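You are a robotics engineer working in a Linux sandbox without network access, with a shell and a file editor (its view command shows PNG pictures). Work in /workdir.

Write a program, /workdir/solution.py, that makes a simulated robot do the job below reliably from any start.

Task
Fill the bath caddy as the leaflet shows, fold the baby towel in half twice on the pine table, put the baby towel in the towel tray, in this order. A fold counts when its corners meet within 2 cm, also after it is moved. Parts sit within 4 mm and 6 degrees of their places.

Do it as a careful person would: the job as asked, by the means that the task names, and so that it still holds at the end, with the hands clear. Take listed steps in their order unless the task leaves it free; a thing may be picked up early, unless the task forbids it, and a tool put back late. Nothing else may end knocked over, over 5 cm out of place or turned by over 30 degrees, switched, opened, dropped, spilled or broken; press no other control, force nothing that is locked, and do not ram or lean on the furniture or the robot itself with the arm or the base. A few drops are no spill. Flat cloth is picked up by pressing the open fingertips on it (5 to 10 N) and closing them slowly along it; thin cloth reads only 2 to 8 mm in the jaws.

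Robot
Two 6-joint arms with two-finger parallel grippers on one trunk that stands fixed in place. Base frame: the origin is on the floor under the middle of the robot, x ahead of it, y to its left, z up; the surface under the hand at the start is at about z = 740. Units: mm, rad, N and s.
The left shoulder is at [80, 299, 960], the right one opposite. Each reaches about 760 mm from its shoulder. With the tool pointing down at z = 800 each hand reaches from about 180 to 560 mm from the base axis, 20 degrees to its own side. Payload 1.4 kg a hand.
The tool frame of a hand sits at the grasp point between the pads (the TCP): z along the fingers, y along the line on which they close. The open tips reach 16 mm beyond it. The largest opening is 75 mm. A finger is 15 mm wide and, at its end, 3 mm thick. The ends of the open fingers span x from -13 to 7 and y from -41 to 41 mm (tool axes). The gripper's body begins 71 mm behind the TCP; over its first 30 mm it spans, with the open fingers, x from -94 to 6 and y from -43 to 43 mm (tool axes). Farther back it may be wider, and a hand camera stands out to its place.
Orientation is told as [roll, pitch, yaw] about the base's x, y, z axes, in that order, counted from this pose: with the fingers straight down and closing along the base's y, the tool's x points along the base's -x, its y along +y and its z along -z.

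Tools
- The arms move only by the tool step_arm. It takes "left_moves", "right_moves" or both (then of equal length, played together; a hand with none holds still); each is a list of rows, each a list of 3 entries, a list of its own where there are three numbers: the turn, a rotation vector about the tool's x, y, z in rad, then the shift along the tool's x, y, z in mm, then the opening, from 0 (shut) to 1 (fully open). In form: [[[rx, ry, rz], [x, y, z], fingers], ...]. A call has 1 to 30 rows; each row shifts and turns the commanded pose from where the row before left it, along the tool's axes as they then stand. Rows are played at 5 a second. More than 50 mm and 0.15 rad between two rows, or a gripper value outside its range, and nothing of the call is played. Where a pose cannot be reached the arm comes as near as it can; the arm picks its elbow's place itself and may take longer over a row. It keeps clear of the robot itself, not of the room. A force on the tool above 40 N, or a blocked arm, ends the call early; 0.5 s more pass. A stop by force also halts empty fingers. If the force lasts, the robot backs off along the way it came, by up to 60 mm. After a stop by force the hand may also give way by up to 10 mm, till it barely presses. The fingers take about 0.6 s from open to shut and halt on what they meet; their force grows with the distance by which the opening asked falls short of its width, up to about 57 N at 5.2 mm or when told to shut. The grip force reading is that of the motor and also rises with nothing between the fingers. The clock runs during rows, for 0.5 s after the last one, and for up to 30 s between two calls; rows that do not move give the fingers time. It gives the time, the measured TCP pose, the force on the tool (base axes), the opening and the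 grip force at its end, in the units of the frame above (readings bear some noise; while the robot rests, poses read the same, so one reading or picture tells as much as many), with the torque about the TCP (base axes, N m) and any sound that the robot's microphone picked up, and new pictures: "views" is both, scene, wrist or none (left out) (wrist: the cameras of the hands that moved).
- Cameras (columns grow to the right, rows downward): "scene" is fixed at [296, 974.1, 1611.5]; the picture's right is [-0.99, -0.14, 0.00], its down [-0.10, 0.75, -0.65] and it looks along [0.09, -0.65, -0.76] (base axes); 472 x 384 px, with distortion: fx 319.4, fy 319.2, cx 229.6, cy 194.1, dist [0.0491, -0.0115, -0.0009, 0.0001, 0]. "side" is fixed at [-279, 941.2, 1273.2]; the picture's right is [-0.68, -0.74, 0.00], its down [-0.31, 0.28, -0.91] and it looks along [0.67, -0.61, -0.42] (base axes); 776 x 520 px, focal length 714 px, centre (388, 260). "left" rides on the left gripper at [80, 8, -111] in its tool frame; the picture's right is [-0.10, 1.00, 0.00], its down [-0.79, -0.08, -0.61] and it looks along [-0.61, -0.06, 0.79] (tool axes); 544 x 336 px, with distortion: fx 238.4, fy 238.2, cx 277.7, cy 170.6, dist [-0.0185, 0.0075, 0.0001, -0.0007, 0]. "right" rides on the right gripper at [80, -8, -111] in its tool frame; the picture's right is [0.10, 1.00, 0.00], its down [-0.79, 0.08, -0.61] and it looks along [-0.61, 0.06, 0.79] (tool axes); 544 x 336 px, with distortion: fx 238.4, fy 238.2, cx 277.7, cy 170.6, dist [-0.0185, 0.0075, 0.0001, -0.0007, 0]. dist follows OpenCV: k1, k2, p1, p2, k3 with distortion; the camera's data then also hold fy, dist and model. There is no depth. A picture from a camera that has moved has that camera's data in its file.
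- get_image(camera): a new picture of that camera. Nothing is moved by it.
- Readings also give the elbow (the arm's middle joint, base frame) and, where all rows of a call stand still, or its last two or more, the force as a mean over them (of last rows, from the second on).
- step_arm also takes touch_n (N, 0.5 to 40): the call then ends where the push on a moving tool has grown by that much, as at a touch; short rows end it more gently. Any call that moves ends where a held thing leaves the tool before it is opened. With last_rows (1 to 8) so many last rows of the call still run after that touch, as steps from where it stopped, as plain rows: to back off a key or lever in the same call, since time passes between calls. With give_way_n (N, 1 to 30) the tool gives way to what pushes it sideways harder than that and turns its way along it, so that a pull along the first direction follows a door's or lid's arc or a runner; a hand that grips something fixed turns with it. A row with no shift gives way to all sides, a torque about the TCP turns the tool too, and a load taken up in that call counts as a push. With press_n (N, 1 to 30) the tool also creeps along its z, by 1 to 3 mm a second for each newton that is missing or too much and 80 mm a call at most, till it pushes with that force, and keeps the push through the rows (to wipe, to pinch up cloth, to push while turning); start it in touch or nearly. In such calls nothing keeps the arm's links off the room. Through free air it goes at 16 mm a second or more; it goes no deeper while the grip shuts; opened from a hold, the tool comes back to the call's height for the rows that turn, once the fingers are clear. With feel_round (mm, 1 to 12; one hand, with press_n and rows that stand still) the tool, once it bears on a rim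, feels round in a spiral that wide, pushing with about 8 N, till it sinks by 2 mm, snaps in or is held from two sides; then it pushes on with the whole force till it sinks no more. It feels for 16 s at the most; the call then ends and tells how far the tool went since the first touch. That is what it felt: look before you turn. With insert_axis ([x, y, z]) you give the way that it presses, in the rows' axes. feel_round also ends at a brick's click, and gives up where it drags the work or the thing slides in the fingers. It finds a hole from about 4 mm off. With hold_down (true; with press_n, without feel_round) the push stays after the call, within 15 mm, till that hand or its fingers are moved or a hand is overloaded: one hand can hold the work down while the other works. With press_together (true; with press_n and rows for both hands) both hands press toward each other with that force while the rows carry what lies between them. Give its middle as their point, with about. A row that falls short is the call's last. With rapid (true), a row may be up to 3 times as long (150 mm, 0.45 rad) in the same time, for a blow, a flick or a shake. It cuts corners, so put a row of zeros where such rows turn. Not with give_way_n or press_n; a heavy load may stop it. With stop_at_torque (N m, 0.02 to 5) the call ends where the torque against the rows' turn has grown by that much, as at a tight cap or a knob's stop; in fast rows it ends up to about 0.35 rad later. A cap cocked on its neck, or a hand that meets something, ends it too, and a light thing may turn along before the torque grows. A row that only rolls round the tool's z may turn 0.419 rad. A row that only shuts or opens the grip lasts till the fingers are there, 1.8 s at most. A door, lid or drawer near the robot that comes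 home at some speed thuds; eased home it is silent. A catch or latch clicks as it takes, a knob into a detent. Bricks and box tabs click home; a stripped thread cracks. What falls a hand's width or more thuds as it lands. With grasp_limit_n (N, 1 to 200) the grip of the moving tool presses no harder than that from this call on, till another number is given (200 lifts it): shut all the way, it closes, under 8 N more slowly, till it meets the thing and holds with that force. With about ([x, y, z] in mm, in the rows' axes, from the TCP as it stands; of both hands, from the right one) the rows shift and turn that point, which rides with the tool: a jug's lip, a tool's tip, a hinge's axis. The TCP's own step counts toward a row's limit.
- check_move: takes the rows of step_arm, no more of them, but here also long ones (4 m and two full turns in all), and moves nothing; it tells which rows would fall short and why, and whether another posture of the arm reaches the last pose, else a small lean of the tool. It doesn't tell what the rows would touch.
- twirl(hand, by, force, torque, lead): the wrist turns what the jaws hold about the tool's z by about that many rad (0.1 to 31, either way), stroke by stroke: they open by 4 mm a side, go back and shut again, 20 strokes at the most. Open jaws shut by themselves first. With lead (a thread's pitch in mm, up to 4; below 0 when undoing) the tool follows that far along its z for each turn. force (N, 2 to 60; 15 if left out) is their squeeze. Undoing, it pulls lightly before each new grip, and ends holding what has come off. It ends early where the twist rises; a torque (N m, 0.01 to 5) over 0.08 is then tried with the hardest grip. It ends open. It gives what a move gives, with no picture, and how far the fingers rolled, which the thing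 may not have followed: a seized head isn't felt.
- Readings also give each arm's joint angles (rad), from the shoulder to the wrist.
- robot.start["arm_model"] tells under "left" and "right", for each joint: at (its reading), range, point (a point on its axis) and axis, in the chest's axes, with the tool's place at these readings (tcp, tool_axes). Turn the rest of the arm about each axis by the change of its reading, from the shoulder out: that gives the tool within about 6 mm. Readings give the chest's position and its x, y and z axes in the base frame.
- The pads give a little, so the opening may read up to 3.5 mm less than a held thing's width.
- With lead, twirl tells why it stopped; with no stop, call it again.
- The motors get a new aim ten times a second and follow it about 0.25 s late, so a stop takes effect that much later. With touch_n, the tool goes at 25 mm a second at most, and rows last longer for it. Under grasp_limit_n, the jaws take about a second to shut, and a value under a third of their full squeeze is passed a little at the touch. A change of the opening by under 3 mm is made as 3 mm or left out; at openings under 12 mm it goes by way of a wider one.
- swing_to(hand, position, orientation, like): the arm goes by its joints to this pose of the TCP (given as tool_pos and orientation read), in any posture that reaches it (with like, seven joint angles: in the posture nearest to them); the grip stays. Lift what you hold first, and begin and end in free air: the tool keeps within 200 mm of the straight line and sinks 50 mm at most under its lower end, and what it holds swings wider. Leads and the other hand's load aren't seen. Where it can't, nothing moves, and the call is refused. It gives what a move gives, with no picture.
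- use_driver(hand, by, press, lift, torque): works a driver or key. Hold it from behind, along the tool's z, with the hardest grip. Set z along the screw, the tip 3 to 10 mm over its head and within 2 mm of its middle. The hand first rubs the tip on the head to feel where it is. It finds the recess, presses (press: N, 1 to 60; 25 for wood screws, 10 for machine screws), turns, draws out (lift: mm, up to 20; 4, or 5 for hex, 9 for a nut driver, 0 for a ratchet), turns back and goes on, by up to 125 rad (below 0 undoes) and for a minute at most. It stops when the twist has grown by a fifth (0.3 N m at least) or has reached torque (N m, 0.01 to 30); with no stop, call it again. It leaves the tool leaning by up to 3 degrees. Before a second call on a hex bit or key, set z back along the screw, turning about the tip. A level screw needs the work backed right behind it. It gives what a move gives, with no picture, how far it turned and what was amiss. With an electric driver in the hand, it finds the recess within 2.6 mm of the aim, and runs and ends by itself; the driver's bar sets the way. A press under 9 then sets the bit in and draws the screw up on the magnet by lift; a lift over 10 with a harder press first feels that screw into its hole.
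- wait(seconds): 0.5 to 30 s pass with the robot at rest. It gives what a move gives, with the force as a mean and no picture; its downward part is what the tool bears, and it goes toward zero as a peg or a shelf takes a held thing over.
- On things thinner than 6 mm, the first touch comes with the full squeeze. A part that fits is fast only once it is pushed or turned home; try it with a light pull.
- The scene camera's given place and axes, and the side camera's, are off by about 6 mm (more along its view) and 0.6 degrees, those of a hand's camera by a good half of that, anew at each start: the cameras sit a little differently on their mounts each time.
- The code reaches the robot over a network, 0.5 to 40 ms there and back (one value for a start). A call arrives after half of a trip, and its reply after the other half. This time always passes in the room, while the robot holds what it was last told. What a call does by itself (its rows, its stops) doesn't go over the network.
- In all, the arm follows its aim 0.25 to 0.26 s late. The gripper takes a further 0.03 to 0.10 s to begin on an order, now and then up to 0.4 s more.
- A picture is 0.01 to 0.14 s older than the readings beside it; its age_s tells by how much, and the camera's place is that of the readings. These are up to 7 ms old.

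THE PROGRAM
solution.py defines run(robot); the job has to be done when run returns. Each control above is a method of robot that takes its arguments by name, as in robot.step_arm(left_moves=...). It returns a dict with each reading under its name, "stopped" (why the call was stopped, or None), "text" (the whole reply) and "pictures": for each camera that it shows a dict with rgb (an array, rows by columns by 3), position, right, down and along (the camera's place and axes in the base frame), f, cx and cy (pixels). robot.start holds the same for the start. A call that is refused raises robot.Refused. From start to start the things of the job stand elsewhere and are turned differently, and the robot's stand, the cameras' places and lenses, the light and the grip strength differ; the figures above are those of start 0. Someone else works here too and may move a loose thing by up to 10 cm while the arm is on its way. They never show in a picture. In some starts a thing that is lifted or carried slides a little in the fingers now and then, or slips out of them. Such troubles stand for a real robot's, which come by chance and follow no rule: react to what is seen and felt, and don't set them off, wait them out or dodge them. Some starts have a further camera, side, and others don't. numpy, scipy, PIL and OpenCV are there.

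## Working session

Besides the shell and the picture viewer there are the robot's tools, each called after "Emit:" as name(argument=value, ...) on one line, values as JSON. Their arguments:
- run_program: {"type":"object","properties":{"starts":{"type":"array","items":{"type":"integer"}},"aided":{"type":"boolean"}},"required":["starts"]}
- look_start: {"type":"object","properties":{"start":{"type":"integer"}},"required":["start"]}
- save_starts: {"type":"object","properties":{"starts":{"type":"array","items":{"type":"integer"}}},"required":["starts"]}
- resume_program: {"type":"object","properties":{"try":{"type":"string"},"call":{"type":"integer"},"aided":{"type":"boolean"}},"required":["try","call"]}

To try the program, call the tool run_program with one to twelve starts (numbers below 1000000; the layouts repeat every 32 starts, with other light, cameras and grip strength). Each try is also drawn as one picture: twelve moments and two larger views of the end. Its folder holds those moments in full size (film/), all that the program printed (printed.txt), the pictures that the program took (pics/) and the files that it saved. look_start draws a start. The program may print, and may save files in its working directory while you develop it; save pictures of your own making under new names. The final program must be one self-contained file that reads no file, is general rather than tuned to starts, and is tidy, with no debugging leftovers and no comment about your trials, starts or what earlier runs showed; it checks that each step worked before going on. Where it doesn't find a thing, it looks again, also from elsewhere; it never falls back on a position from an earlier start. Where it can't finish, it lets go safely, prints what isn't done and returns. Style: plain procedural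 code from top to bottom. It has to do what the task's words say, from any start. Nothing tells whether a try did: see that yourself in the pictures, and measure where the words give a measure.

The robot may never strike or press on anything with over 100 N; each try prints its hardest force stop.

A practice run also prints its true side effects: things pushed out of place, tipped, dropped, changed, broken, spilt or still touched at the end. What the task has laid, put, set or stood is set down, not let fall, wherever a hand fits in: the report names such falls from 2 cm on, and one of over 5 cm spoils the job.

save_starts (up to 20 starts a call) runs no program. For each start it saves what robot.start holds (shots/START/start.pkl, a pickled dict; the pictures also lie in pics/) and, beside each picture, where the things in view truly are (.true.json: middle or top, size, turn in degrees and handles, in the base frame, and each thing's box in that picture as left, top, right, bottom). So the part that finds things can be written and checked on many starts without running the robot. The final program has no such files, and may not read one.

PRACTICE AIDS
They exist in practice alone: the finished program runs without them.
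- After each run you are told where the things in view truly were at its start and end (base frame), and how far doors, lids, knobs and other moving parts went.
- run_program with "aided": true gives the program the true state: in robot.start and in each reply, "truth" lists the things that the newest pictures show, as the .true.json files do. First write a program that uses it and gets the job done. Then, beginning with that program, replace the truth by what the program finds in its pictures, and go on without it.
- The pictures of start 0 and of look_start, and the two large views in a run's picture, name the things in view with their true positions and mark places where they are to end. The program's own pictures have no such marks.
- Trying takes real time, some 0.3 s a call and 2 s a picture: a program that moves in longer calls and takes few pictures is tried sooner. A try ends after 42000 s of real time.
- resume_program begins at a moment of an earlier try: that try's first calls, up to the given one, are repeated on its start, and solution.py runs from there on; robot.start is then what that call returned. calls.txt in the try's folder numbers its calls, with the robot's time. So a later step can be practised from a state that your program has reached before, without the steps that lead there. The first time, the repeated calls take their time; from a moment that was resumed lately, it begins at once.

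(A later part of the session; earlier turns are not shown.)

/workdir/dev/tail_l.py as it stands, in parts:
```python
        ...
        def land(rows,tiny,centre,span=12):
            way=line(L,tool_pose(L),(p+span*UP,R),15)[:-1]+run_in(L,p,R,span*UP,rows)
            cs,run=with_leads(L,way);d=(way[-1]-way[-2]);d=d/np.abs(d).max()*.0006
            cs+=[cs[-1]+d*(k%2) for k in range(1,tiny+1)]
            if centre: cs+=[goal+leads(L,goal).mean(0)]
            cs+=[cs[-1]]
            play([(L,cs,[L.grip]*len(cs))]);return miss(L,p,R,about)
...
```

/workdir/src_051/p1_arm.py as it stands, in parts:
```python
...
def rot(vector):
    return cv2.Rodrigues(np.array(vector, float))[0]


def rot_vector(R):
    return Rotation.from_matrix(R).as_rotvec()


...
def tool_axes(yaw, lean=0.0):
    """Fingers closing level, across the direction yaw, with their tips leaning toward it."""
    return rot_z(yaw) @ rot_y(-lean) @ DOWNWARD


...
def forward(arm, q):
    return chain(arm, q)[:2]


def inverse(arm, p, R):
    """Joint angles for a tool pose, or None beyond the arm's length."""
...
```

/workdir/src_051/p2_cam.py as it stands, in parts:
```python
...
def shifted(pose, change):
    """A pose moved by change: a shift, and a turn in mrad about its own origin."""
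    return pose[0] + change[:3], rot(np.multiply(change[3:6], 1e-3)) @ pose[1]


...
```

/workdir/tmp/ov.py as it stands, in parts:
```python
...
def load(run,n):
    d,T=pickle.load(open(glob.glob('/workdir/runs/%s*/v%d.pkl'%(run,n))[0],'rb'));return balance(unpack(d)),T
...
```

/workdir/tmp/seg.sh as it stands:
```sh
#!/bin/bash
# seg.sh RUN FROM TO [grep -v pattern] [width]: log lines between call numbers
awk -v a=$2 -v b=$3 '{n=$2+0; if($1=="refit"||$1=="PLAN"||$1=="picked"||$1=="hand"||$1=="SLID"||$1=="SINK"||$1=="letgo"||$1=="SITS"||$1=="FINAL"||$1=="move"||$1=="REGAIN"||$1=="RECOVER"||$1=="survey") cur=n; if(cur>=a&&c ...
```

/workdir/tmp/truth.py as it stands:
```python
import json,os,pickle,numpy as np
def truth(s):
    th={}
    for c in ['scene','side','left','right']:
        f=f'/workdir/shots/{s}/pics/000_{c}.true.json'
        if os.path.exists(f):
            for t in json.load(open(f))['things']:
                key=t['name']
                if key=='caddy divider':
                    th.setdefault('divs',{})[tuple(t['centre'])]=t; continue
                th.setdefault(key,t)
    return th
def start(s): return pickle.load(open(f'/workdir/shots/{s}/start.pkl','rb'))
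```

```bash
cd /workdir && tmp/seg.sh 051_start11 509 720 "^ caddy\|^ refit" 130 | cut -c1-120; echo; tmp/seg.sh 051_start11 835 1040 "^ caddy\|^ refit" 120
```

```text
 SITS 509 soap None s1.00 n20 (([-3. , -1.3, 11.]), 0, 't7') TRUE off [-0. -3. 0.5] yaw 1 tilt 0
== cream jar mark 509
PLAN 509 cream jar final c1 (0, 2) l0.4 [345.5 339.4 740.7]
 move 517 [-1.5 0.9 -2.3]
 picked 523 True w 44.8 ['s0.88 n89'] [0.1 -0.2 0.1]
 hand 526 ['s0.87 n97'] e0,-2,2 t2/1 d [0.6 0. -0.2] [-0. 9.1 0.2] w 44.8
 hand 529 ['s0.93 n111'] e5,-3,3 t0/1 d [0.5 -0. -0.3] [1.8 7.5 -0.8] w 44.8
 hand 532 ['s0.96 n113'] e4,-1,3 t1/1 d [0.4 0.1 -0.1] [-1.5 5.7 0.8] w 44.8
 move 536 [2.1 -0.3 2.9]
 move 539 [0.5 -0.6 2.9]
 SINK 542 h 47.2 miss [0.5 -0.6 2.9] at [1.3 0.8] end [1.7 0.3]
 hand 545 ['s0.96 n111'] e5,-2,4 t1/1 d [0.4 0.1 -0.1] [-0.9 6.1 0.5] w 44.8
 AIM [0.7 1. -0.9] 1
 move 548 [0.9 -0.2 2.6]
 SINK 554 h 39.3 miss [0.9 -0.2 2.6] at [0.8 0.8] end [2.4 0.8]
 hand 557 ['s0.97 n111'] e5,-1,5 t1/1 d [0.4 0.1 -0.1] [-1. 6. 0.7] w 44.8
 AIM [2. 3. -4.4] 2
 SINK 564 h 42.5 miss [-0.6 0.5 0.8] at [2.3 -0.1] end [2.7 0.2]
 hand 567 ['s0.89 n111'] e5,-0,5 t1/1 d [0.4 0. -0.2] [-0.2 5.6 0.3] w 44.8
 AIM [1.5 1.5 -1.9] 3
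 SINK 574 h 49.4 miss [1. 1.5 0.5] at [1.3 -1.5] end [2.5 -1.4]
 hand 577 ['s0.95 n113'] e5,-1,4 t0/1 d [0.5 -0. -0.2] [-0.1 6.7 0.2] w 44.8
 AIM [1.4 1. -1.5] 4
 SINK 583 h 49.2 miss [-0.7 1. -0.5] at [1.1 -0.9] end [2.7 -0.6]
 hand 586 ['s0.96 n113'] e5,0,4 t0/1 d [0.5 0. -0.2] [-0.8 6.2 0.5] w 44.8
 AIM [7.1 10.2 -10.8] 5
 move 590 [1.4 -0.7 2.5]
 SINK 594 h 44.3 miss [1.4 -0.7 2.5] at [0.7 0.7] end [1.3 0.7]
 hand 597 ['s0.94 n113'] e4,-1,4 t0/1 d [0.5 -0. -0.1] [0.7 6.7 -0.3] w 44.8
 hand 601 ['s0.88 n104'] e-0,-2,2 t1/1 d [0.5 0.1 -0.2] [-0.2 7.8 0.4] w 44.8
 move 605 [-1.1 0.2 -1.6]
 SINK 610 h 2.6 miss [-1.1 0.2 -1.6] at [2.6 0.3] end [2.6 0.3]
 letgo 610 z -2.2 [0.2, -1.5, 5.6]
RECOVER 612 cream jar it did not go into its place [320.2 335.4 849.4] [([348.0, 343.0, 763.0], 0, -174.0)]
survey 632 [('cream', 'e-1,-3,-0 t0/0'), ('duck', 'e-0,1,0 y3 t0/0'), ('bath ', 'e-8,-4,2 t1/0'), ('shamp', 'e-5,-1,1 t0
PLAN 632 cream jar final c1 (0, 23) l0.4 [346.7 340. 739.5]
 picked 645 True w 44.8 ['s0.76 n106'] [-0.3 0.3 0.2]
 hand 648 ['s0.88 n108'] e1,-2,2 t2/0 d [0.5 -0. -0.5] [1.6 7.7 -0.5] w 44.8
 hand 652 ['s0.94 n109'] e6,-3,3 t1/0 d [0.6 -0.1 -0.4] [2.1 6.8 -1.5] w 44.8
 hand 655 ['s0.95 n110'] e5,0,2 t1/0 d [0.4 -0. -0.2] [0.9 4.7 -1.1] w 44.8
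 move 656 [0.1 -0.9 -1.9]
 SINK 671 h 4.2 miss [0.1 -0.9 -1.9] at [-0. 1.2] end [-0. 1.5]
 letgo 671 z 4.6 [0.5, -0.1, 5.1]
 SITS 675 cream jar False s0.93 n85 (([-3. , 1.6, 0.9]), 167, 't1') TRUE off [-1. 1. -0.5] yaw 0 tilt 0
PLAN 675 cream jar final c6 (0, 15) l0.5 [581. 369.6 746.9]
 move 683 [-0.6 -1.3 -1.9]
 move 686 [-1. -1.6 -1.4]
 picked 689 True w 44.8 ['s0.00 n0'] [0. -1.8 0.]
 hand 692 ['s0.78 n108'] e8,-1,5 t1/1 d [-0.6 0.5 -0.8] [-2.7 2.7 1.7] w 44.8
 hand 697 ['s0.96 n108'] e4,-0,4 t1/0 d [-0.3 0.4 -1.2] [-2.4 5.8 1.5] w 44.8
 SINK 715 h 2.3 miss [0.2 0.2 -1.3] at [-0.7 -0.7] end [-0.7 -0.7]
 letgo 715 z 4.0 [-1.3, -0.7, 2.5]
 SITS 719 cream jar True s0.93 n78 (([-0.2, 1. , 0.7]), -76, 't1') TRUE off [2. -0. -0.5] yaw 0 tilt 0
== duck mark 719
PLAN 719 duck final c5 (0, 12) l0.2 [484.4 449.3 739.9]

 SITS 835 duck True s0.85 n55 (([-1.9, 0.8, 0.4]), 3, 't1') TRUE off [-2. 1. -0.5] yaw 4 tilt 0
== bath foam bottle mark 835
PLAN 835 bath foam bottle final c1 (1, 3) l0.7 [450.1 553.3 741.7]
 picked 853 True w 37.6 ['s0.86 n87'] [0. -0.7 -0.]
 hand 856 ['s0.95 n85'] e-1,1,1 t1/1 d [0. 0.3 0.3] [-4.2 3.1 2.9] w 37.6
 hand 860 ['s0.90 n92'] e4,2,2 t1/1 d [0.1 0.4 0.5] [-10.9 -3.5 9.2] w 37.6
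 move 864 [0.6 2.1 1.5]
 hand 866 ['s0.87 n91'] e3,2,1 t0/1 d [0.2 0.4 0.3] [-9.3 -1.3 7.9] w 37.6
 move 870 [0.9 2. 1.7]
 move 874 [1.7 1.9 2.4]
 SINK 877 h 35.6 miss [1.7 1.9 2.4] at [1.3 -0.7] end [1.6 -0.5]
 hand 880 ['s0.88 n91'] e3,2,3 t1/1 d [0.2 0.4 0.4] [-9.8 -0.5 8.] w 37.6
 AIM [1.5 0.2 -1.2] 1
 move 884 [1. 1. 3.4]
 SINK 891 h 35.6 miss [0.3 0.2 1.5] at [0.7 0.1] end [1.3 0.2]
 hand 894 ['s0.86 n91'] e3,1,2 t0/1 d [0.2 0.4 0.5] [-10. -2. 8.3] w 37.6
 AIM [3.1 0.6 -2.1] 2
 move 898 [2.7 0.6 4.1]
 SINK 904 h 34.3 miss [0.5 0.2 1.7] at [1.4 0.1] end [1.4 0.4]
 hand 907 ['s0.84 n91'] e2,3,2 t1/1 d [0.2 0.4 0.4] [-9.4 -0.4 7.7] w 37.6
 AIM [3.8 0.9 -2.6] 3
 move 911 [1.1 2.6 2.1]
 move 915 [-0.8 1.6 1.7]
 move 919 [0.5 1.6 1.3]
 SINK 922 h 34.4 miss [0.5 1.6 1.3] at [0.8 -1.5] end [0.6 -1.5]
 hand 925 ['s0.83 n91'] e2,3,3 t1/1 d [0.3 0.4 0.4] [-8.7 0. 7.1] w 37.6
 AIM [4.1 0.5 -2.7] 4
 move 929 [2.1 1.5 3.3]
 SINK 937 h 35.3 miss [-0.3 0.3 -1.4] at [0.6 -0.1] end [3.1 0.7]
 hand 940 ['s0.86 n92'] e1,1,2 t1/1 d [0.2 0.4 0.4] [-10.4 -1.5 8.8] w 37.6
 AIM [5.3 0.7 -3.4] 5
 move 944 [2.5 0.9 5.3]
 move 946 [0.3 0. 2.1]
 SINK 949 h 33.3 miss [0.3 0. 2.1] at [-1.4 -0.3] end [-0.2 0.2]
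 hand 952 ['s0.82 n92'] e2,3,2 t1/1 d [0.3 0.4 0.5] [-9.5 -1.2 7.9] w 37.6
 AIM [-1.2 -0.8 -0.1] 6
 hand 956 ['s0.83 n92'] e2,3,1 t1/1 d [0.3 0.2 0.4] [-9.1 -2.7 7.9] w 37.6
 hand 959 ['s0.90 n91'] e-1,0,1 t1/2 d [0. 0.4 0.3] [-9.4 0.4 7.4] w 37.6
 hand 962 ['s0.88 n89'] e-1,1,1 t0/1 d [0. 0.3 0.2] [-7.3 1.8 5.7] w 37.6
 move 966 [0. -1.2 -1.8]
 SINK 970 h 0.5 miss [0. -1.2 -1.8] at [0.6 0.9] end [0.6 0.9]
 letgo 970 z -3.1 [-0.1, 0.6, 3.1]
RECOVER 972 bath foam bottle the hand did not get to its goal [411.3 542.9 866.1] [([450.0, 554.0, 802.0], 0, 114.0)]
survey 992 [('bath ', 'e-6,-4,2 t1/0'), ('shamp', 'e-5,-1,1 t0/0'), ('body ', 'e-5,-5,2 t1/0'), ('massa', 'e1,-0,0 t0/0'
PLAN 992 bath foam bottle final c5 (0, 4) l0.6 [443.3 549.7 741.2]
 picked 1006 True w 37.8 ['s0.88 n101'] [0.5 -0.8 0.]
 hand 1009 ['s0.71 n165', 's0.71 n164'] e-0,0,2 t2/2 d [0.2 0.2 -0.1] [0.1 6. 0.3] w 37.8
 hand 1013 ['s0.90 n105'] e9,-3,4 t1/1 d [0.2 0.2 0.2] [-4.4 1.5 3.1] w 37.8
 move 1017 [2.2 -0.1 3.2]
 hand 1019 ['s0.85 n110'] e11,-4,3 t0/0 d [0.3 0.2 0.3] [-5.3 0.2 3.5] w 37.8
 SINK 1033 h 5.2 miss [-0.2 -0. -0.8] at [-0.1 1.7] end [-0.1 1.7]
 letgo 1033 z 10.6 [0.8, 0.0, 3.5]
 SITS 1037 bath foam bottle True s0.72 n107 (([0. , 1.1, 0.4]), 42, 't0') TRUE off [0. 0. -0.5] yaw 0 tilt 0
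== shampoo bottle mark 1037
PLAN 1037 shampoo bottle final c2 (0, 2) l0.9 [610.7 672.7 740.8]
```

```bash
cd /workdir && python3 - <<'E'
import json,numpy as np
np.set_printoptions(precision=0,suppress=True)
for l in open('runs/051_start11/land.txt'):
    n,g,g0,q,c,ga,e=json.loads(l)
    if 530<n<600 or 860<n<890:
        g,g0,q,c=map(np.array,(g,g0,q,c));print(n,'run',(g-g0)*1e3,'err',(q-g)*1e3,'lead',(c-q)*1e3,np.round(e,1).tolist())
E
```

```text
533 run [  5.  10.  30. -40.   8.   8.] err [ 4. -1.  6. -3. -2. -5.] lead [  3.  28.   3. -16.  20.  19.] [1.0, -1.9, 0.2]
534 run [  5.  10.  30. -40.   8.   8.] err [ 3. 10. -5.  3.  1.  4.] lead [  1.  18.  10. -20.  18.  14.] [0.9, -1.3, 2.8]
535 run [  5.  10.  30. -40.   8.   8.] err [ 3.  9. -3.  6.  4. -0.] lead [  1.  15.  10. -24.  15.  16.] [1.7, -0.6, 3.1]
536 run [  5.  10.  30. -40.   8.   8.] err [ 2.  7. -1.  4.  3.  0.] lead [  0.  14.   9. -24.  14.  16.] [1.7, -0.4, 2.9]
537 run [  5.  10.  30. -40.   8.   8.] err [ 2.  6. -1.  5.  3. -0.] lead [ -0.  13.   9. -26.  13.  16.] [1.9, -0.4, 2.4]
538 run [  5.  10.  30. -40.   8.   8.] err [-0.  7.  4. -4.  1. -4.] lead [  1.   8.   5. -20.  13.  20.] [0.9, 0.4, 4.0]
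539 run [  5.  10.  30. -40.   8.   8.] err [ 1.  5.  4. -7.  1.  6.] lead [ -0.   7.   3. -15.  13.  12.] [0.3, -0.5, 2.9]
546 run [  5.  10.  31. -41.   8.   8.] err [ 2. 11. -8.  6.  4. -2.] lead [ -2.  -0.  14. -26.  10.  18.] [0.6, -0.9, 3.1]
547 run [  5.  10.  31. -41.   8.   8.] err [ 1.  6.  5. -5.  3.  6.] lead [ -2.  -2.   6. -19.   8.  11.] [1.6, -0.5, 4.4]
548 run [  5.  10.  31. -41.   8.   8.] err [-0.  7. -3.  1. -0.  1.] lead [ -1.  -5.  11. -23.  10.  14.] [0.6, -0.2, 2.6]
558 run [  5.   9.  31. -41.   8.   8.] err [ 1.  8. 10. -3.  1. -1.] lead [ -2.  -9.  -0. -18.   9.  15.] [3.2, -0.2, 6.8]
559 run [  5.   9.  31. -41.   8.   8.] err [ -1.   7. -11.   6.   1.   0.] lead [ -0. -12.  15. -26.   9.  15.] [-0.8, 0.5, 0.8]
568 run [  5.  10.  31. -41.   8.   8.] err [-3.  2.  4. -6. -0.  1.] lead [  2.  -6.   5. -17.   9.  14.] [-0.1, 1.8, 1.8]
569 run [  5.  10.  31. -41.   8.   8.] err [ -3.   3. -10.  12.  -3.   1.] lead [  4.  -7.  17. -31.  12.  13.] [0.3, 1.6, -1.1]
570 run [  5.  10.  31. -41.   8.   8.] err [-2.  3. -6.  2. -1.  2.] lead [  4.  -7.  16. -26.  11.  12.] [-0.8, 1.5, -0.1]
571 run [  5.  10.  31. -41.   8.   8.] err [-2.  2. -3.  5. -2. -1.] lead [  5.  -7.  15. -30.  13.  14.] [0.7, 1.6, 0.5]
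578 run [  5.  10.  31. -41.   8.   8.] err [-4.  1. -0.  0. -5. -3.] lead [  7.  -6.  14. -26.  16.  17.] [-0.1, 2.3, 0.4]
579 run [  5.  10.  31. -41.   8.   8.] err [-4. -1. -0. -1. -4. -2.] lead [ 10.  -3.  14. -25.  18.  17.] [-0.5, 2.4, -0.8]
580 run [  5.  10.  31. -41.   8.   8.] err [-1. -1. -0. -3. -2.  3.] lead [  9.  -3.  14. -23.  18.  13.] [-0.6, 1.2, -0.5]
587 run [  5.   9.  32. -41.   8.   8.] err [ 4.  9. -4.  3.  2.  3.] lead [  4. -13.  18. -28.  14.  12.] [1.1, -1.2, 3.8]
588 run [  5.   9.  32. -41.   8.   8.] err [ 4.  8. 10. -6.  3. -0.] lead [  1. -12.   6. -20.  12.  14.] [2.6, -1.1, 6.5]
589 run [  5.   9.  32. -41.   8.   8.] err [ 2.  6.  1. -0.  1.  1.] lead [  2. -11.  11. -24.  13.  13.] [1.1, -0.4, 3.4]
590 run [  5.   9.  32. -41.   8.   8.] err [ 2.  4.  1.  1.  1. -1.] lead [  1.  -9.  11. -24.  12.  15.] [1.1, -0.7, 2.5]
861 run [  5.  13.  25. -38.   8.   8.] err [-4.  5.  1. 11.  4.  4.] lead [  7.  24.   7. -34.  15.  10.] [2.0, 4.5, 3.6]
862 run [  5.  13.  25. -38.   8.   8.] err [-3.  4.  7. -2.  1.  0.] lead [  8.  22.   1. -28.  16.  12.] [1.2, 3.8, 3.9]
863 run [  5.  13.  25. -38.   8.   8.] err [-3.  5. -2.  4.  1.  0.] lead [  9.  20.   6. -33.  16.  12.] [0.1, 3.4, 1.9]
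864 run [  5.  13.  25. -38.   8.   8.] err [-1.  5. -3.  5.  1.  1.] lead [  8.  19.   8. -35.  15.  11.] [0.2, 2.0, 1.4]
867 run [  5.  14.  25. -38.   8.   8.] err [-0.  4. -9.  9.  3.  0.] lead [  8.  18.  15. -41.  13.  12.] [-0.7, 2.0, -0.7]
868 run [  5.  14.  25. -38.   8.   8.] err [-1.  3. -3.  7.  1.  1.] lead [  8.  17.  14. -44.  13.  11.] [0.6, 2.2, 0.8]
869 run [  5.  14.  25. -38.   8.   8.] err [ 1.  5.  4. -4.  2. -0.] lead [  8.  13.   9. -36.  12.  11.] [0.7, 1.7, 3.7]
870 run [  5.  14.  25. -38.   8.   8.] err [-0.  4. -1.  3.  1.  1.] lead [  8.  13.  12. -42.  12.  11.] [0.5, 1.9, 1.7]
871 run [  5.  14.  25. -38.   8.   8.] err [ 0.  3.  1. -2.  1. -1.] lead [  8.  13.  11. -38.  12.  12.] [-0.1, 1.5, 1.3]
872 run [  5.  14.  25. -38.   8.   8.] err [-0.  2.  1. -1. -0. -0.] lead [  8.  12.  10. -38.  13.  12.] [0.2, 1.6, 1.4]
873 run [  5.  14.  25. -38.   8.   8.] err [ 0.  3.  1.  1.  0. -1.] lead [  7.   9.  10. -39.  12.  13.] [0.8, 1.5, 2.3]
874 run [  5.  14.  25. -38.   8.   8.] err [-0.  2.  3.  2. -2. -1.] lead [  8.   9.   8. -40.  14.  14.] [1.2, 1.8, 2.4]
881 run [  5.  14.  25. -38.   8.   8.] err [ 1.  8. -5.  5.  1.  2.] lead [  7.   3.  15. -44.  12.  11.] [0.5, 0.9, 3.6]
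882 run [  5.  14.  25. -38.   8.   8.] err [ 1.  6.  3. -3. -1.  0.] lead [  7.   0.  10. -39.  14.  11.] [1.0, 0.9, 4.1]
883 run [  5.  14.  25. -38.   8.   8.] err [ 1.  5.  1.  1. -1.  0.] lead [  6.  -2.  11. -42.  14.  11.] [1.1, 1.0, 3.6]
884 run [  5.  14.  25. -38.   8.   8.] err [-0.  5.  2. -3. -3. -0.] lead [  7.  -3.   9. -38.  16.  11.] [0.6, 1.0, 3.4]
885 run [  5.  14.  25. -38.   8.   8.] err [ 1.  4. -2.  2. -0.  1.] lead [  6.  -4.  12. -42.  14.  11.] [0.5, 0.5, 2.2]
886 run [  5.  14.  25. -38.   8.   8.] err [ 1.  4.  2. -2. -2. -1.] lead [  6.  -6.   9. -39.  16.  12.] [0.8, 0.6, 3.3]
887 run [  5.  14.  25. -38.   8.   8.] err [ 1.  4.  4. -2. -0.  0.] lead [  5.  -7.   7. -39.  15.  11.] [1.3, 0.7, 3.8]
888 run [  5.  14.  25. -38.   8.   8.] err [ 1.  1.  3. -5. -2. -1.] lead [  5.  -4.   6. -34.  17.  12.] [0.2, 0.2, 1.5]
```

```bash
cd /workdir && tmp/seg.sh 051_start23 68 215 "^ move" 125; grep -A14 "^PLAN 345" runs/051_start23/log.txt | cut -c1-140 | sed 's/  */ /g'
```

```text
survey 68 [('first', 'e-5,3,-0 y-0 t0/0'), ('secon', 'e1,1,0 y0 t0/0'), ('soap', 'e1,6,-1 y4 t0/0'), ('cream', 'e-3,3,1 t0/0'
PLAN 68 first divider final c2 (0, 18) l0.0 [332. 621.8 745.9]
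 refit 71 first divider 0.91 s0.91 n68 e-0,1,1 y1 t0/0
 refit 74 first divider 0.90 s0.89 n80 e3,0,0 y1 t0/0
 refit 77 first divider 0.89 s0.91 n96 e1,1,1 y1 t0/0
 picked 81 True w 3.0 ['s0.85 n48'] [-1. -0.6 -0.5]
 hand 84 ['s0.92 n52'] e-1,-0,1 y1 t1/1 d [-0. -0. 0.] [-1.4 -1.1 1.8] w 3.0
 caddy cs1.00 n192 (([-0. , -1. , -1.7]), ([15.2, 3.9, -6.2]))
 hand 87 ['s0.94 n52'] e2,-2,-4 y0 t1/1 d [0.3 -0. 0.] [-2.8 2.4 2.6] w 3.0
 caddy cs1.00 n217 (([-1.2, 1.1, 2.5]), ([-2.1, -4. , 4.4]))
 hand 90 ['s0.94 n51'] e2,-1,-4 y0 t1/1 d [-0. -0.1 -0.1] [-1.5 0.6 3.7] w 3.0
 caddy cs1.00 n201 (([-0.4, 0. , 0.7]), ([0.9, 0.2, 1.9]))
 hand 93 ['s0.97 n51'] e3,-0,-4 y1 t1/1 d [-0.5 -0.2 -0.1] [2.1 -1.9 1.9] w 3.0
 caddy cs1.00 n172 (([0.2, 0.4, 0.1]), ([-2.6, -2.7, 3.6]))
 SINK 101 h 19.6 miss [0.1 0.4 -0.5] at [0.6 -0.] end [0.8 0.]
 SINK 104 h 16.5 miss [0. 0. 0.] at [0. 0.1] end [0. 0.1]
 hand 107 ['s0.96 n51'] e2,-2,-5 y0 t1/1 d [-0.1 -0.1 -0.1] [0. 0.1 2.2] w 3.0
 caddy cs1.00 n192 (([-1.3, -1. , -0.7]), ([1.4, 5.9, -3.2]))
 SINK 116 h 19.8 miss [1. 0.1 0.2] at [0.1 -0.1] end [0.2 0.1]
 SINK 119 h 16.7 miss [0. 0. 0.] at [-0. 0.4] end [-0. 0.2]
 hand 122 ['s1.00 n51'] e3,-1,-5 y1 t1/1 d [-0.8 -0.2 -0.2] [1.6 -3.2 1.4] w 3.0
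 caddy cs1.00 n191 (([0.2, 0.3, -0.2]), ([-1.1, -0.7, 1.6]))
 SINK 131 h 20.0 miss [-0. 0.4 -0.5] at [-0.1 -0.2] end [-0.1 -0.2]
 SINK 134 h 17.2 miss [0. 0. 0.] at [0.2 -0.1] end [0.7 -1.1]
 hand 137 ['s0.97 n51'] e1,-1,-5 y0 t1/1 d [-0.5 -0.2 -0.2] [1.7 -1.4 2.] w 3.0
 caddy cs1.00 n191 (([-0. , 0.3, 0.3]), ([-1.6, 0.4, 0.]))
 SINK 145 h 19.9 miss [-0.4 -0.1 -0.3] at [0.1 -0.] end [0.3 -0.2]
 SINK 148 h 16.9 miss [0. 0. 0.] at [0.1 0.3] end [-0. 0.6]
 hand 151 ['s0.99 n51'] e2,-1,-5 y0 t1/1 d [-0.8 -0.2 -0.2] [1.6 -3.2 1.5] w 3.0
 caddy cs1.00 n191 (([-0.1, -0. , -0.1]), ([-0.3, -1.2, -0.6]))
 SINK 160 h 20.2 miss [0.6 0.3 0.3] at [-0.2 0.1] end [0.1 -0.]
 SINK 163 h 17.0 miss [0. 0. 0.] at [0.1 -0.7] end [0. -0.2]
 hand 166 ['s0.98 n51'] e2,-1,-5 y0 t1/1 d [-0.6 -0.2 -0.2] [1.4 -1.9 1.6] w 3.0
 caddy cs1.00 n191 (([0.2, 0.1, -0.1]), ([0.6, 0.5, 1.4]))
 SINK 176 h 19.7 miss [-0. 0.5 -0.2] at [-0.5 -0.2] end [-0.4 -0.2]
 SINK 179 h 16.7 miss [0. 0. 0.] at [0.2 0.] end [0.1 0.]
 hand 182 ['s0.98 n50'] e2,-1,-4 y0 t1/1 d [-0.7 -0.2 -0.2] [1.5 -2.4 1.6] w 3.0
 caddy cs1.00 n191 (([0. , 0.2, 0.2]), ([1.5, -1.8, -1.]))
 SINK 191 h 19.9 miss [-0.1 0.4 -1.1] at [-1.2 -0.6] end [-1.1 -0.5]
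 SINK 194 h 16.8 miss [0. 0. 0.] at [0.1 0.2] end [-0. 0.2]
 hand 197 ['s0.96 n51'] e2,-1,-4 y0 t1/1 d [-0.6 -0.2 -0.2] [2. -2. 1.5] w 3.0
 caddy cs1.00 n191 (([0. , -0.5, 0.1]), ([0.3, 2.7, 0.3]))
 SINK 205 h 19.6 miss [0.3 0.1 -0.1] at [-0.7 0.] end [-0.7 0.2]
 SINK 208 h 16.5 miss [0. 0. 0.] at [0.1 0.2] end [0.1 0.2]
 hand 211 ['s0.96 n51'] e2,-1,-5 y0 t1/1 d [-0.8 -0.2 -0.2] [2. -2.7 1.2] w 3.0
 caddy cs1.00 n191 (([-0.2, 0. , -0.2]), ([0.9, -1. , -2.4]))
PLAN 345 first divider final c3 (0, 18) l0.3 [333.6 624.7 746.5]
 refit 348 first divider 0.94 s0.95 n74 e3,2,1 y1 t1/4
 refit 351 first divider 0.93 s0.93 n80 e5,2,-0 y1 t1/4
 move 352 [ 2.6 -1.2 -0.7]
 refit 354 first divider 0.83 s0.83 n98 e1,2,-0 y1 t1/4
 move 357 [ 0.8 -0.5 -3.1]
 picked 360 True w 3.0 ['s0.92 n61'] [ 2.8 -1.7 1.4]
 hand 363 ['s0.90 n61'] e1,0,2 y-1 t1/2 d [-0.2 -0.1 -0.2] [1.7 2.3 2. ] w 3.0
 caddy cs0.97 n200 (array([ 3.4, -0.3, -1.8]), array([16.6, 1. , -6.1]))
 hand 366 ['s0.98 n59'] e3,-2,-4 y-0 t1/0 d [-0.1 -0.2 -0.2] [ 4.8 2.3 -0. ] w 3.0
 caddy cs1.00 n229 (array([-3.4, -0.5, 1.4]), array([-3.3, -1.6, 5.6]))
 hand 369 ['s0.98 n60'] e3,-0,-3 y-0 t1/0 d [-0.2 -0.2 -0.2] [4.2 2.5 1.5] w 3.0
 caddy cs0.99 n216 (array([0.2, 0.6, 1.2]), array([-2. , -2.1, 2.6]))
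 hand 373 ['s0.97 n60'] e3,-0,-4 y-1 t1/0 d [-0.2 -0.2 -0.2] [3.7 1.9 0.1] w 3.0
 caddy cs1.00 n206 (array([ 0.2, -0.5, -0.3]), array([ 0. , -0.2, -1.2]))
```

```bash
cd /workdir/tmp && cat > f6.py <<'E'
from data import *
np.set_printoptions(precision=1)
D=pickle.load(open('f3_0.pkl','rb'))+pickle.load(open('f3_1.pkl','rb'))
A=Record(side=1,shift=np.zeros(3))
S=np.array([60,300,960.])
def fw(q,x):
    p,R=forward(A,q+x[:6]*1e-3);B=rot(np.r_[x[18:20],0]*1e-3);p=S+B@(p-S)+x[6:9];return p,B@R
def solve(shots,gm,caddy,tilt,mean):
    working=[inverse(A,S+[x,0,-150],tool_axes(0,.1)) for x in(300,400)]
    def res(x):
        mount=(gm[0]+x[9:12],rot(x[12:15]*1e-3)@gm[1]);p,R=shifted(caddy,[x[15],x[16],0,0,0,x[17]])
        out=[x[:6]/[15,12+tilt,15,80,50,50],x[6:9]/25,x[9:12]/3.5,x[12:15]/6.5,x[15:18]/[100,100,300],(x[18:]-mean)/max(tilt,.01)]
        out+=[(fw(q,x)[0]-forward(A,q)[0])/7 for q in working]
        for r in shots:
            s,n,q,vp,vR,fit,inf=r[:7];W=np.linalg.cholesky(np.linalg.inv(np.linalg.inv(inf+1e-6*np.eye(6))+np.diag(np.square([.5,.5,.4,1.5,1.5,1.5])))).T
            tp,tR=fw(q,x);turn=tR@mount[1]@vR.T;out.append(W@np.r_[tp+tR@mount[0]+turn@(fit[0]-vp)-p,1e3*rot_vector(turn@fit[1]@R.T)])
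        return np.concatenate(out)
    return least_squares(res,np.r_[np.zeros(18),mean],loss='soft_l1',f_scale=2).x
def errs(x,R,gm,caddy):
    mount=(gm[0]+x[9:12],rot(x[12:15]*1e-3)@gm[1]);p,Rc=shifted(caddy,[x[15],x[16],0,0,0,x[17]]);o=[]
    for s,n,q,vp,vR,fit,inf,cp in (r[:8] for r in R):
        tp,tR=fw(q,x);turn=tR@mount[1]@vR.T;cpos=tp+tR@mount[0]+turn@(fit[0]-vp);w=rot_vector(turn@fit[1]@Rc.T)
        o.append(np.r_[cpos-p+np.cross(w,tp-cpos),w*1e3])
    return np.array(o)
if __name__=='__main__':
  tot={}
  for st in sorted({r[0] for r in D}):
    R=[r for r in D if r[0]==st];cal=[r for r in R if 4<r[1]<=30];far=[r for r in R if r[1]>55 and r[2][0]>.65 and r[2][2]>1.0 and r[1]<300 and np.linalg.norm(r[7][0]-R[0][7][0])<1]
    if len(cal)<5: continue
    o=''
    for k,(tilt,mean) in enumerate([(0,[0,0]),(10,[0,0]),(7,[0,-12]),(7,[0,12])]):
        x=solve(cal,R[0][11],R[0][7],tilt,np.array(mean,float));e=errs(x,far,R[0][11],R[0][7])
        if len(e): tot.setdefault(k,[]).append(e.mean(0))
        if k==1: o+=' tilt %s j1 %.0f'%(x[18:],x[1])
    x=solve(cal+far,R[0][11],R[0][7],20,np.zeros(2));print(st,len(cal),len(far),o,'all',x[18:],x[1:4])
  for k in tot: print(k,np.mean(tot[k],0),np.std(tot[k],0))
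E
python3 f6.py
```

```text
/050_start6 8 10  tilt [-0.7 -6.6] j1 4 all [ -3.9 -11.1] [ 7.8 -2.3 -0.1]
/050_start8 8 8  tilt [-1.5 -7.1] j1 10 all [-0.6 -8.7] [  8.5  -3.2 -23. ]
/050_start9 8 12  tilt [  2.3 -10.7] j1 3 all [  2.9 -18.2] [ 9.4  9.2 41.5]
/051_start6 8 10  tilt [-0.9 -7.7] j1 4 all [ -4.3 -11.5] [ 8.2 -1.8 -1.3]
/051_start8 8 7  tilt [-1.  -6.2] j1 13 all [-0.5 -8. ] [  8.3  -1.5 -25.3]
050_start10 8 11  tilt [-1.   4.5] j1 2 all [-1.4 -4.1] [ 10.   -4.9 -26.5]
050_start11 8 11  tilt [ 1.3 -7.2] j1 1 all [  5.8 -11.8] [ 6.6  1.7 94.4]
050_start12 8 18  tilt [-5.7  4. ] j1 -5 all [-5.  -0.6] [ 1.1 -4.9 22.5]
050_start23 8 11  tilt [ -3.6 -21.3] j1 7 all [ -5.3 -24.6] [ 11.8  14.3 -65. ]
050_start35 8 0  tilt [-2.1 -6. ] j1 7 all [-2.3 -6.7] [  8.1  -3.  -10.3]
051_start11 8 7  tilt [ 2.4 -5.8] j1 -2 all [  6.6 -10.7] [ 4.9  7.5 90.6]
051_start12 8 15  tilt [-5.8  5.5] j1 -3 all [-5.9  1.2] [ 0.8 -8.2 24.6]
051_start13 8 1  tilt [ -1.2 -12.7] j1 10 all [  3.3 -20.6] [14.9 -3.3 49.6]
051_start15 8 11  tilt [ -3.9 -11.8] j1 4 all [-4.4 -8.9] [  4.1  -2.6 -34.8]
051_start22 8 11  tilt [-1.7 -8.8] j1 4 all [ -2.3 -13.6] [7.7 2.6 9.6]
051_start23 8 6  tilt [  0.4 -20.4] j1 9 all [ -4.3 -23.5] [ 14.3  12.5 -64.1]
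0 [ 0.3  0.4  1.9  9.1  2.8 -0.7] [1.8 0.7 1.5 5.  3.5 3.5]
1 [-0.   0.3  0.2  4.   0.1 -0.9] [1.9 0.8 1.  2.2 2.9 3.3]
2 [-0.   0.3  0.   3.6 -0.3 -0.9] [1.9 0.8 1.1 2.3 2.9 3.3]
3 [ 0.   0.3  0.4  4.7  0.5 -0.9] [1.8 0.7 1.  2.  2.9 3.3]
```

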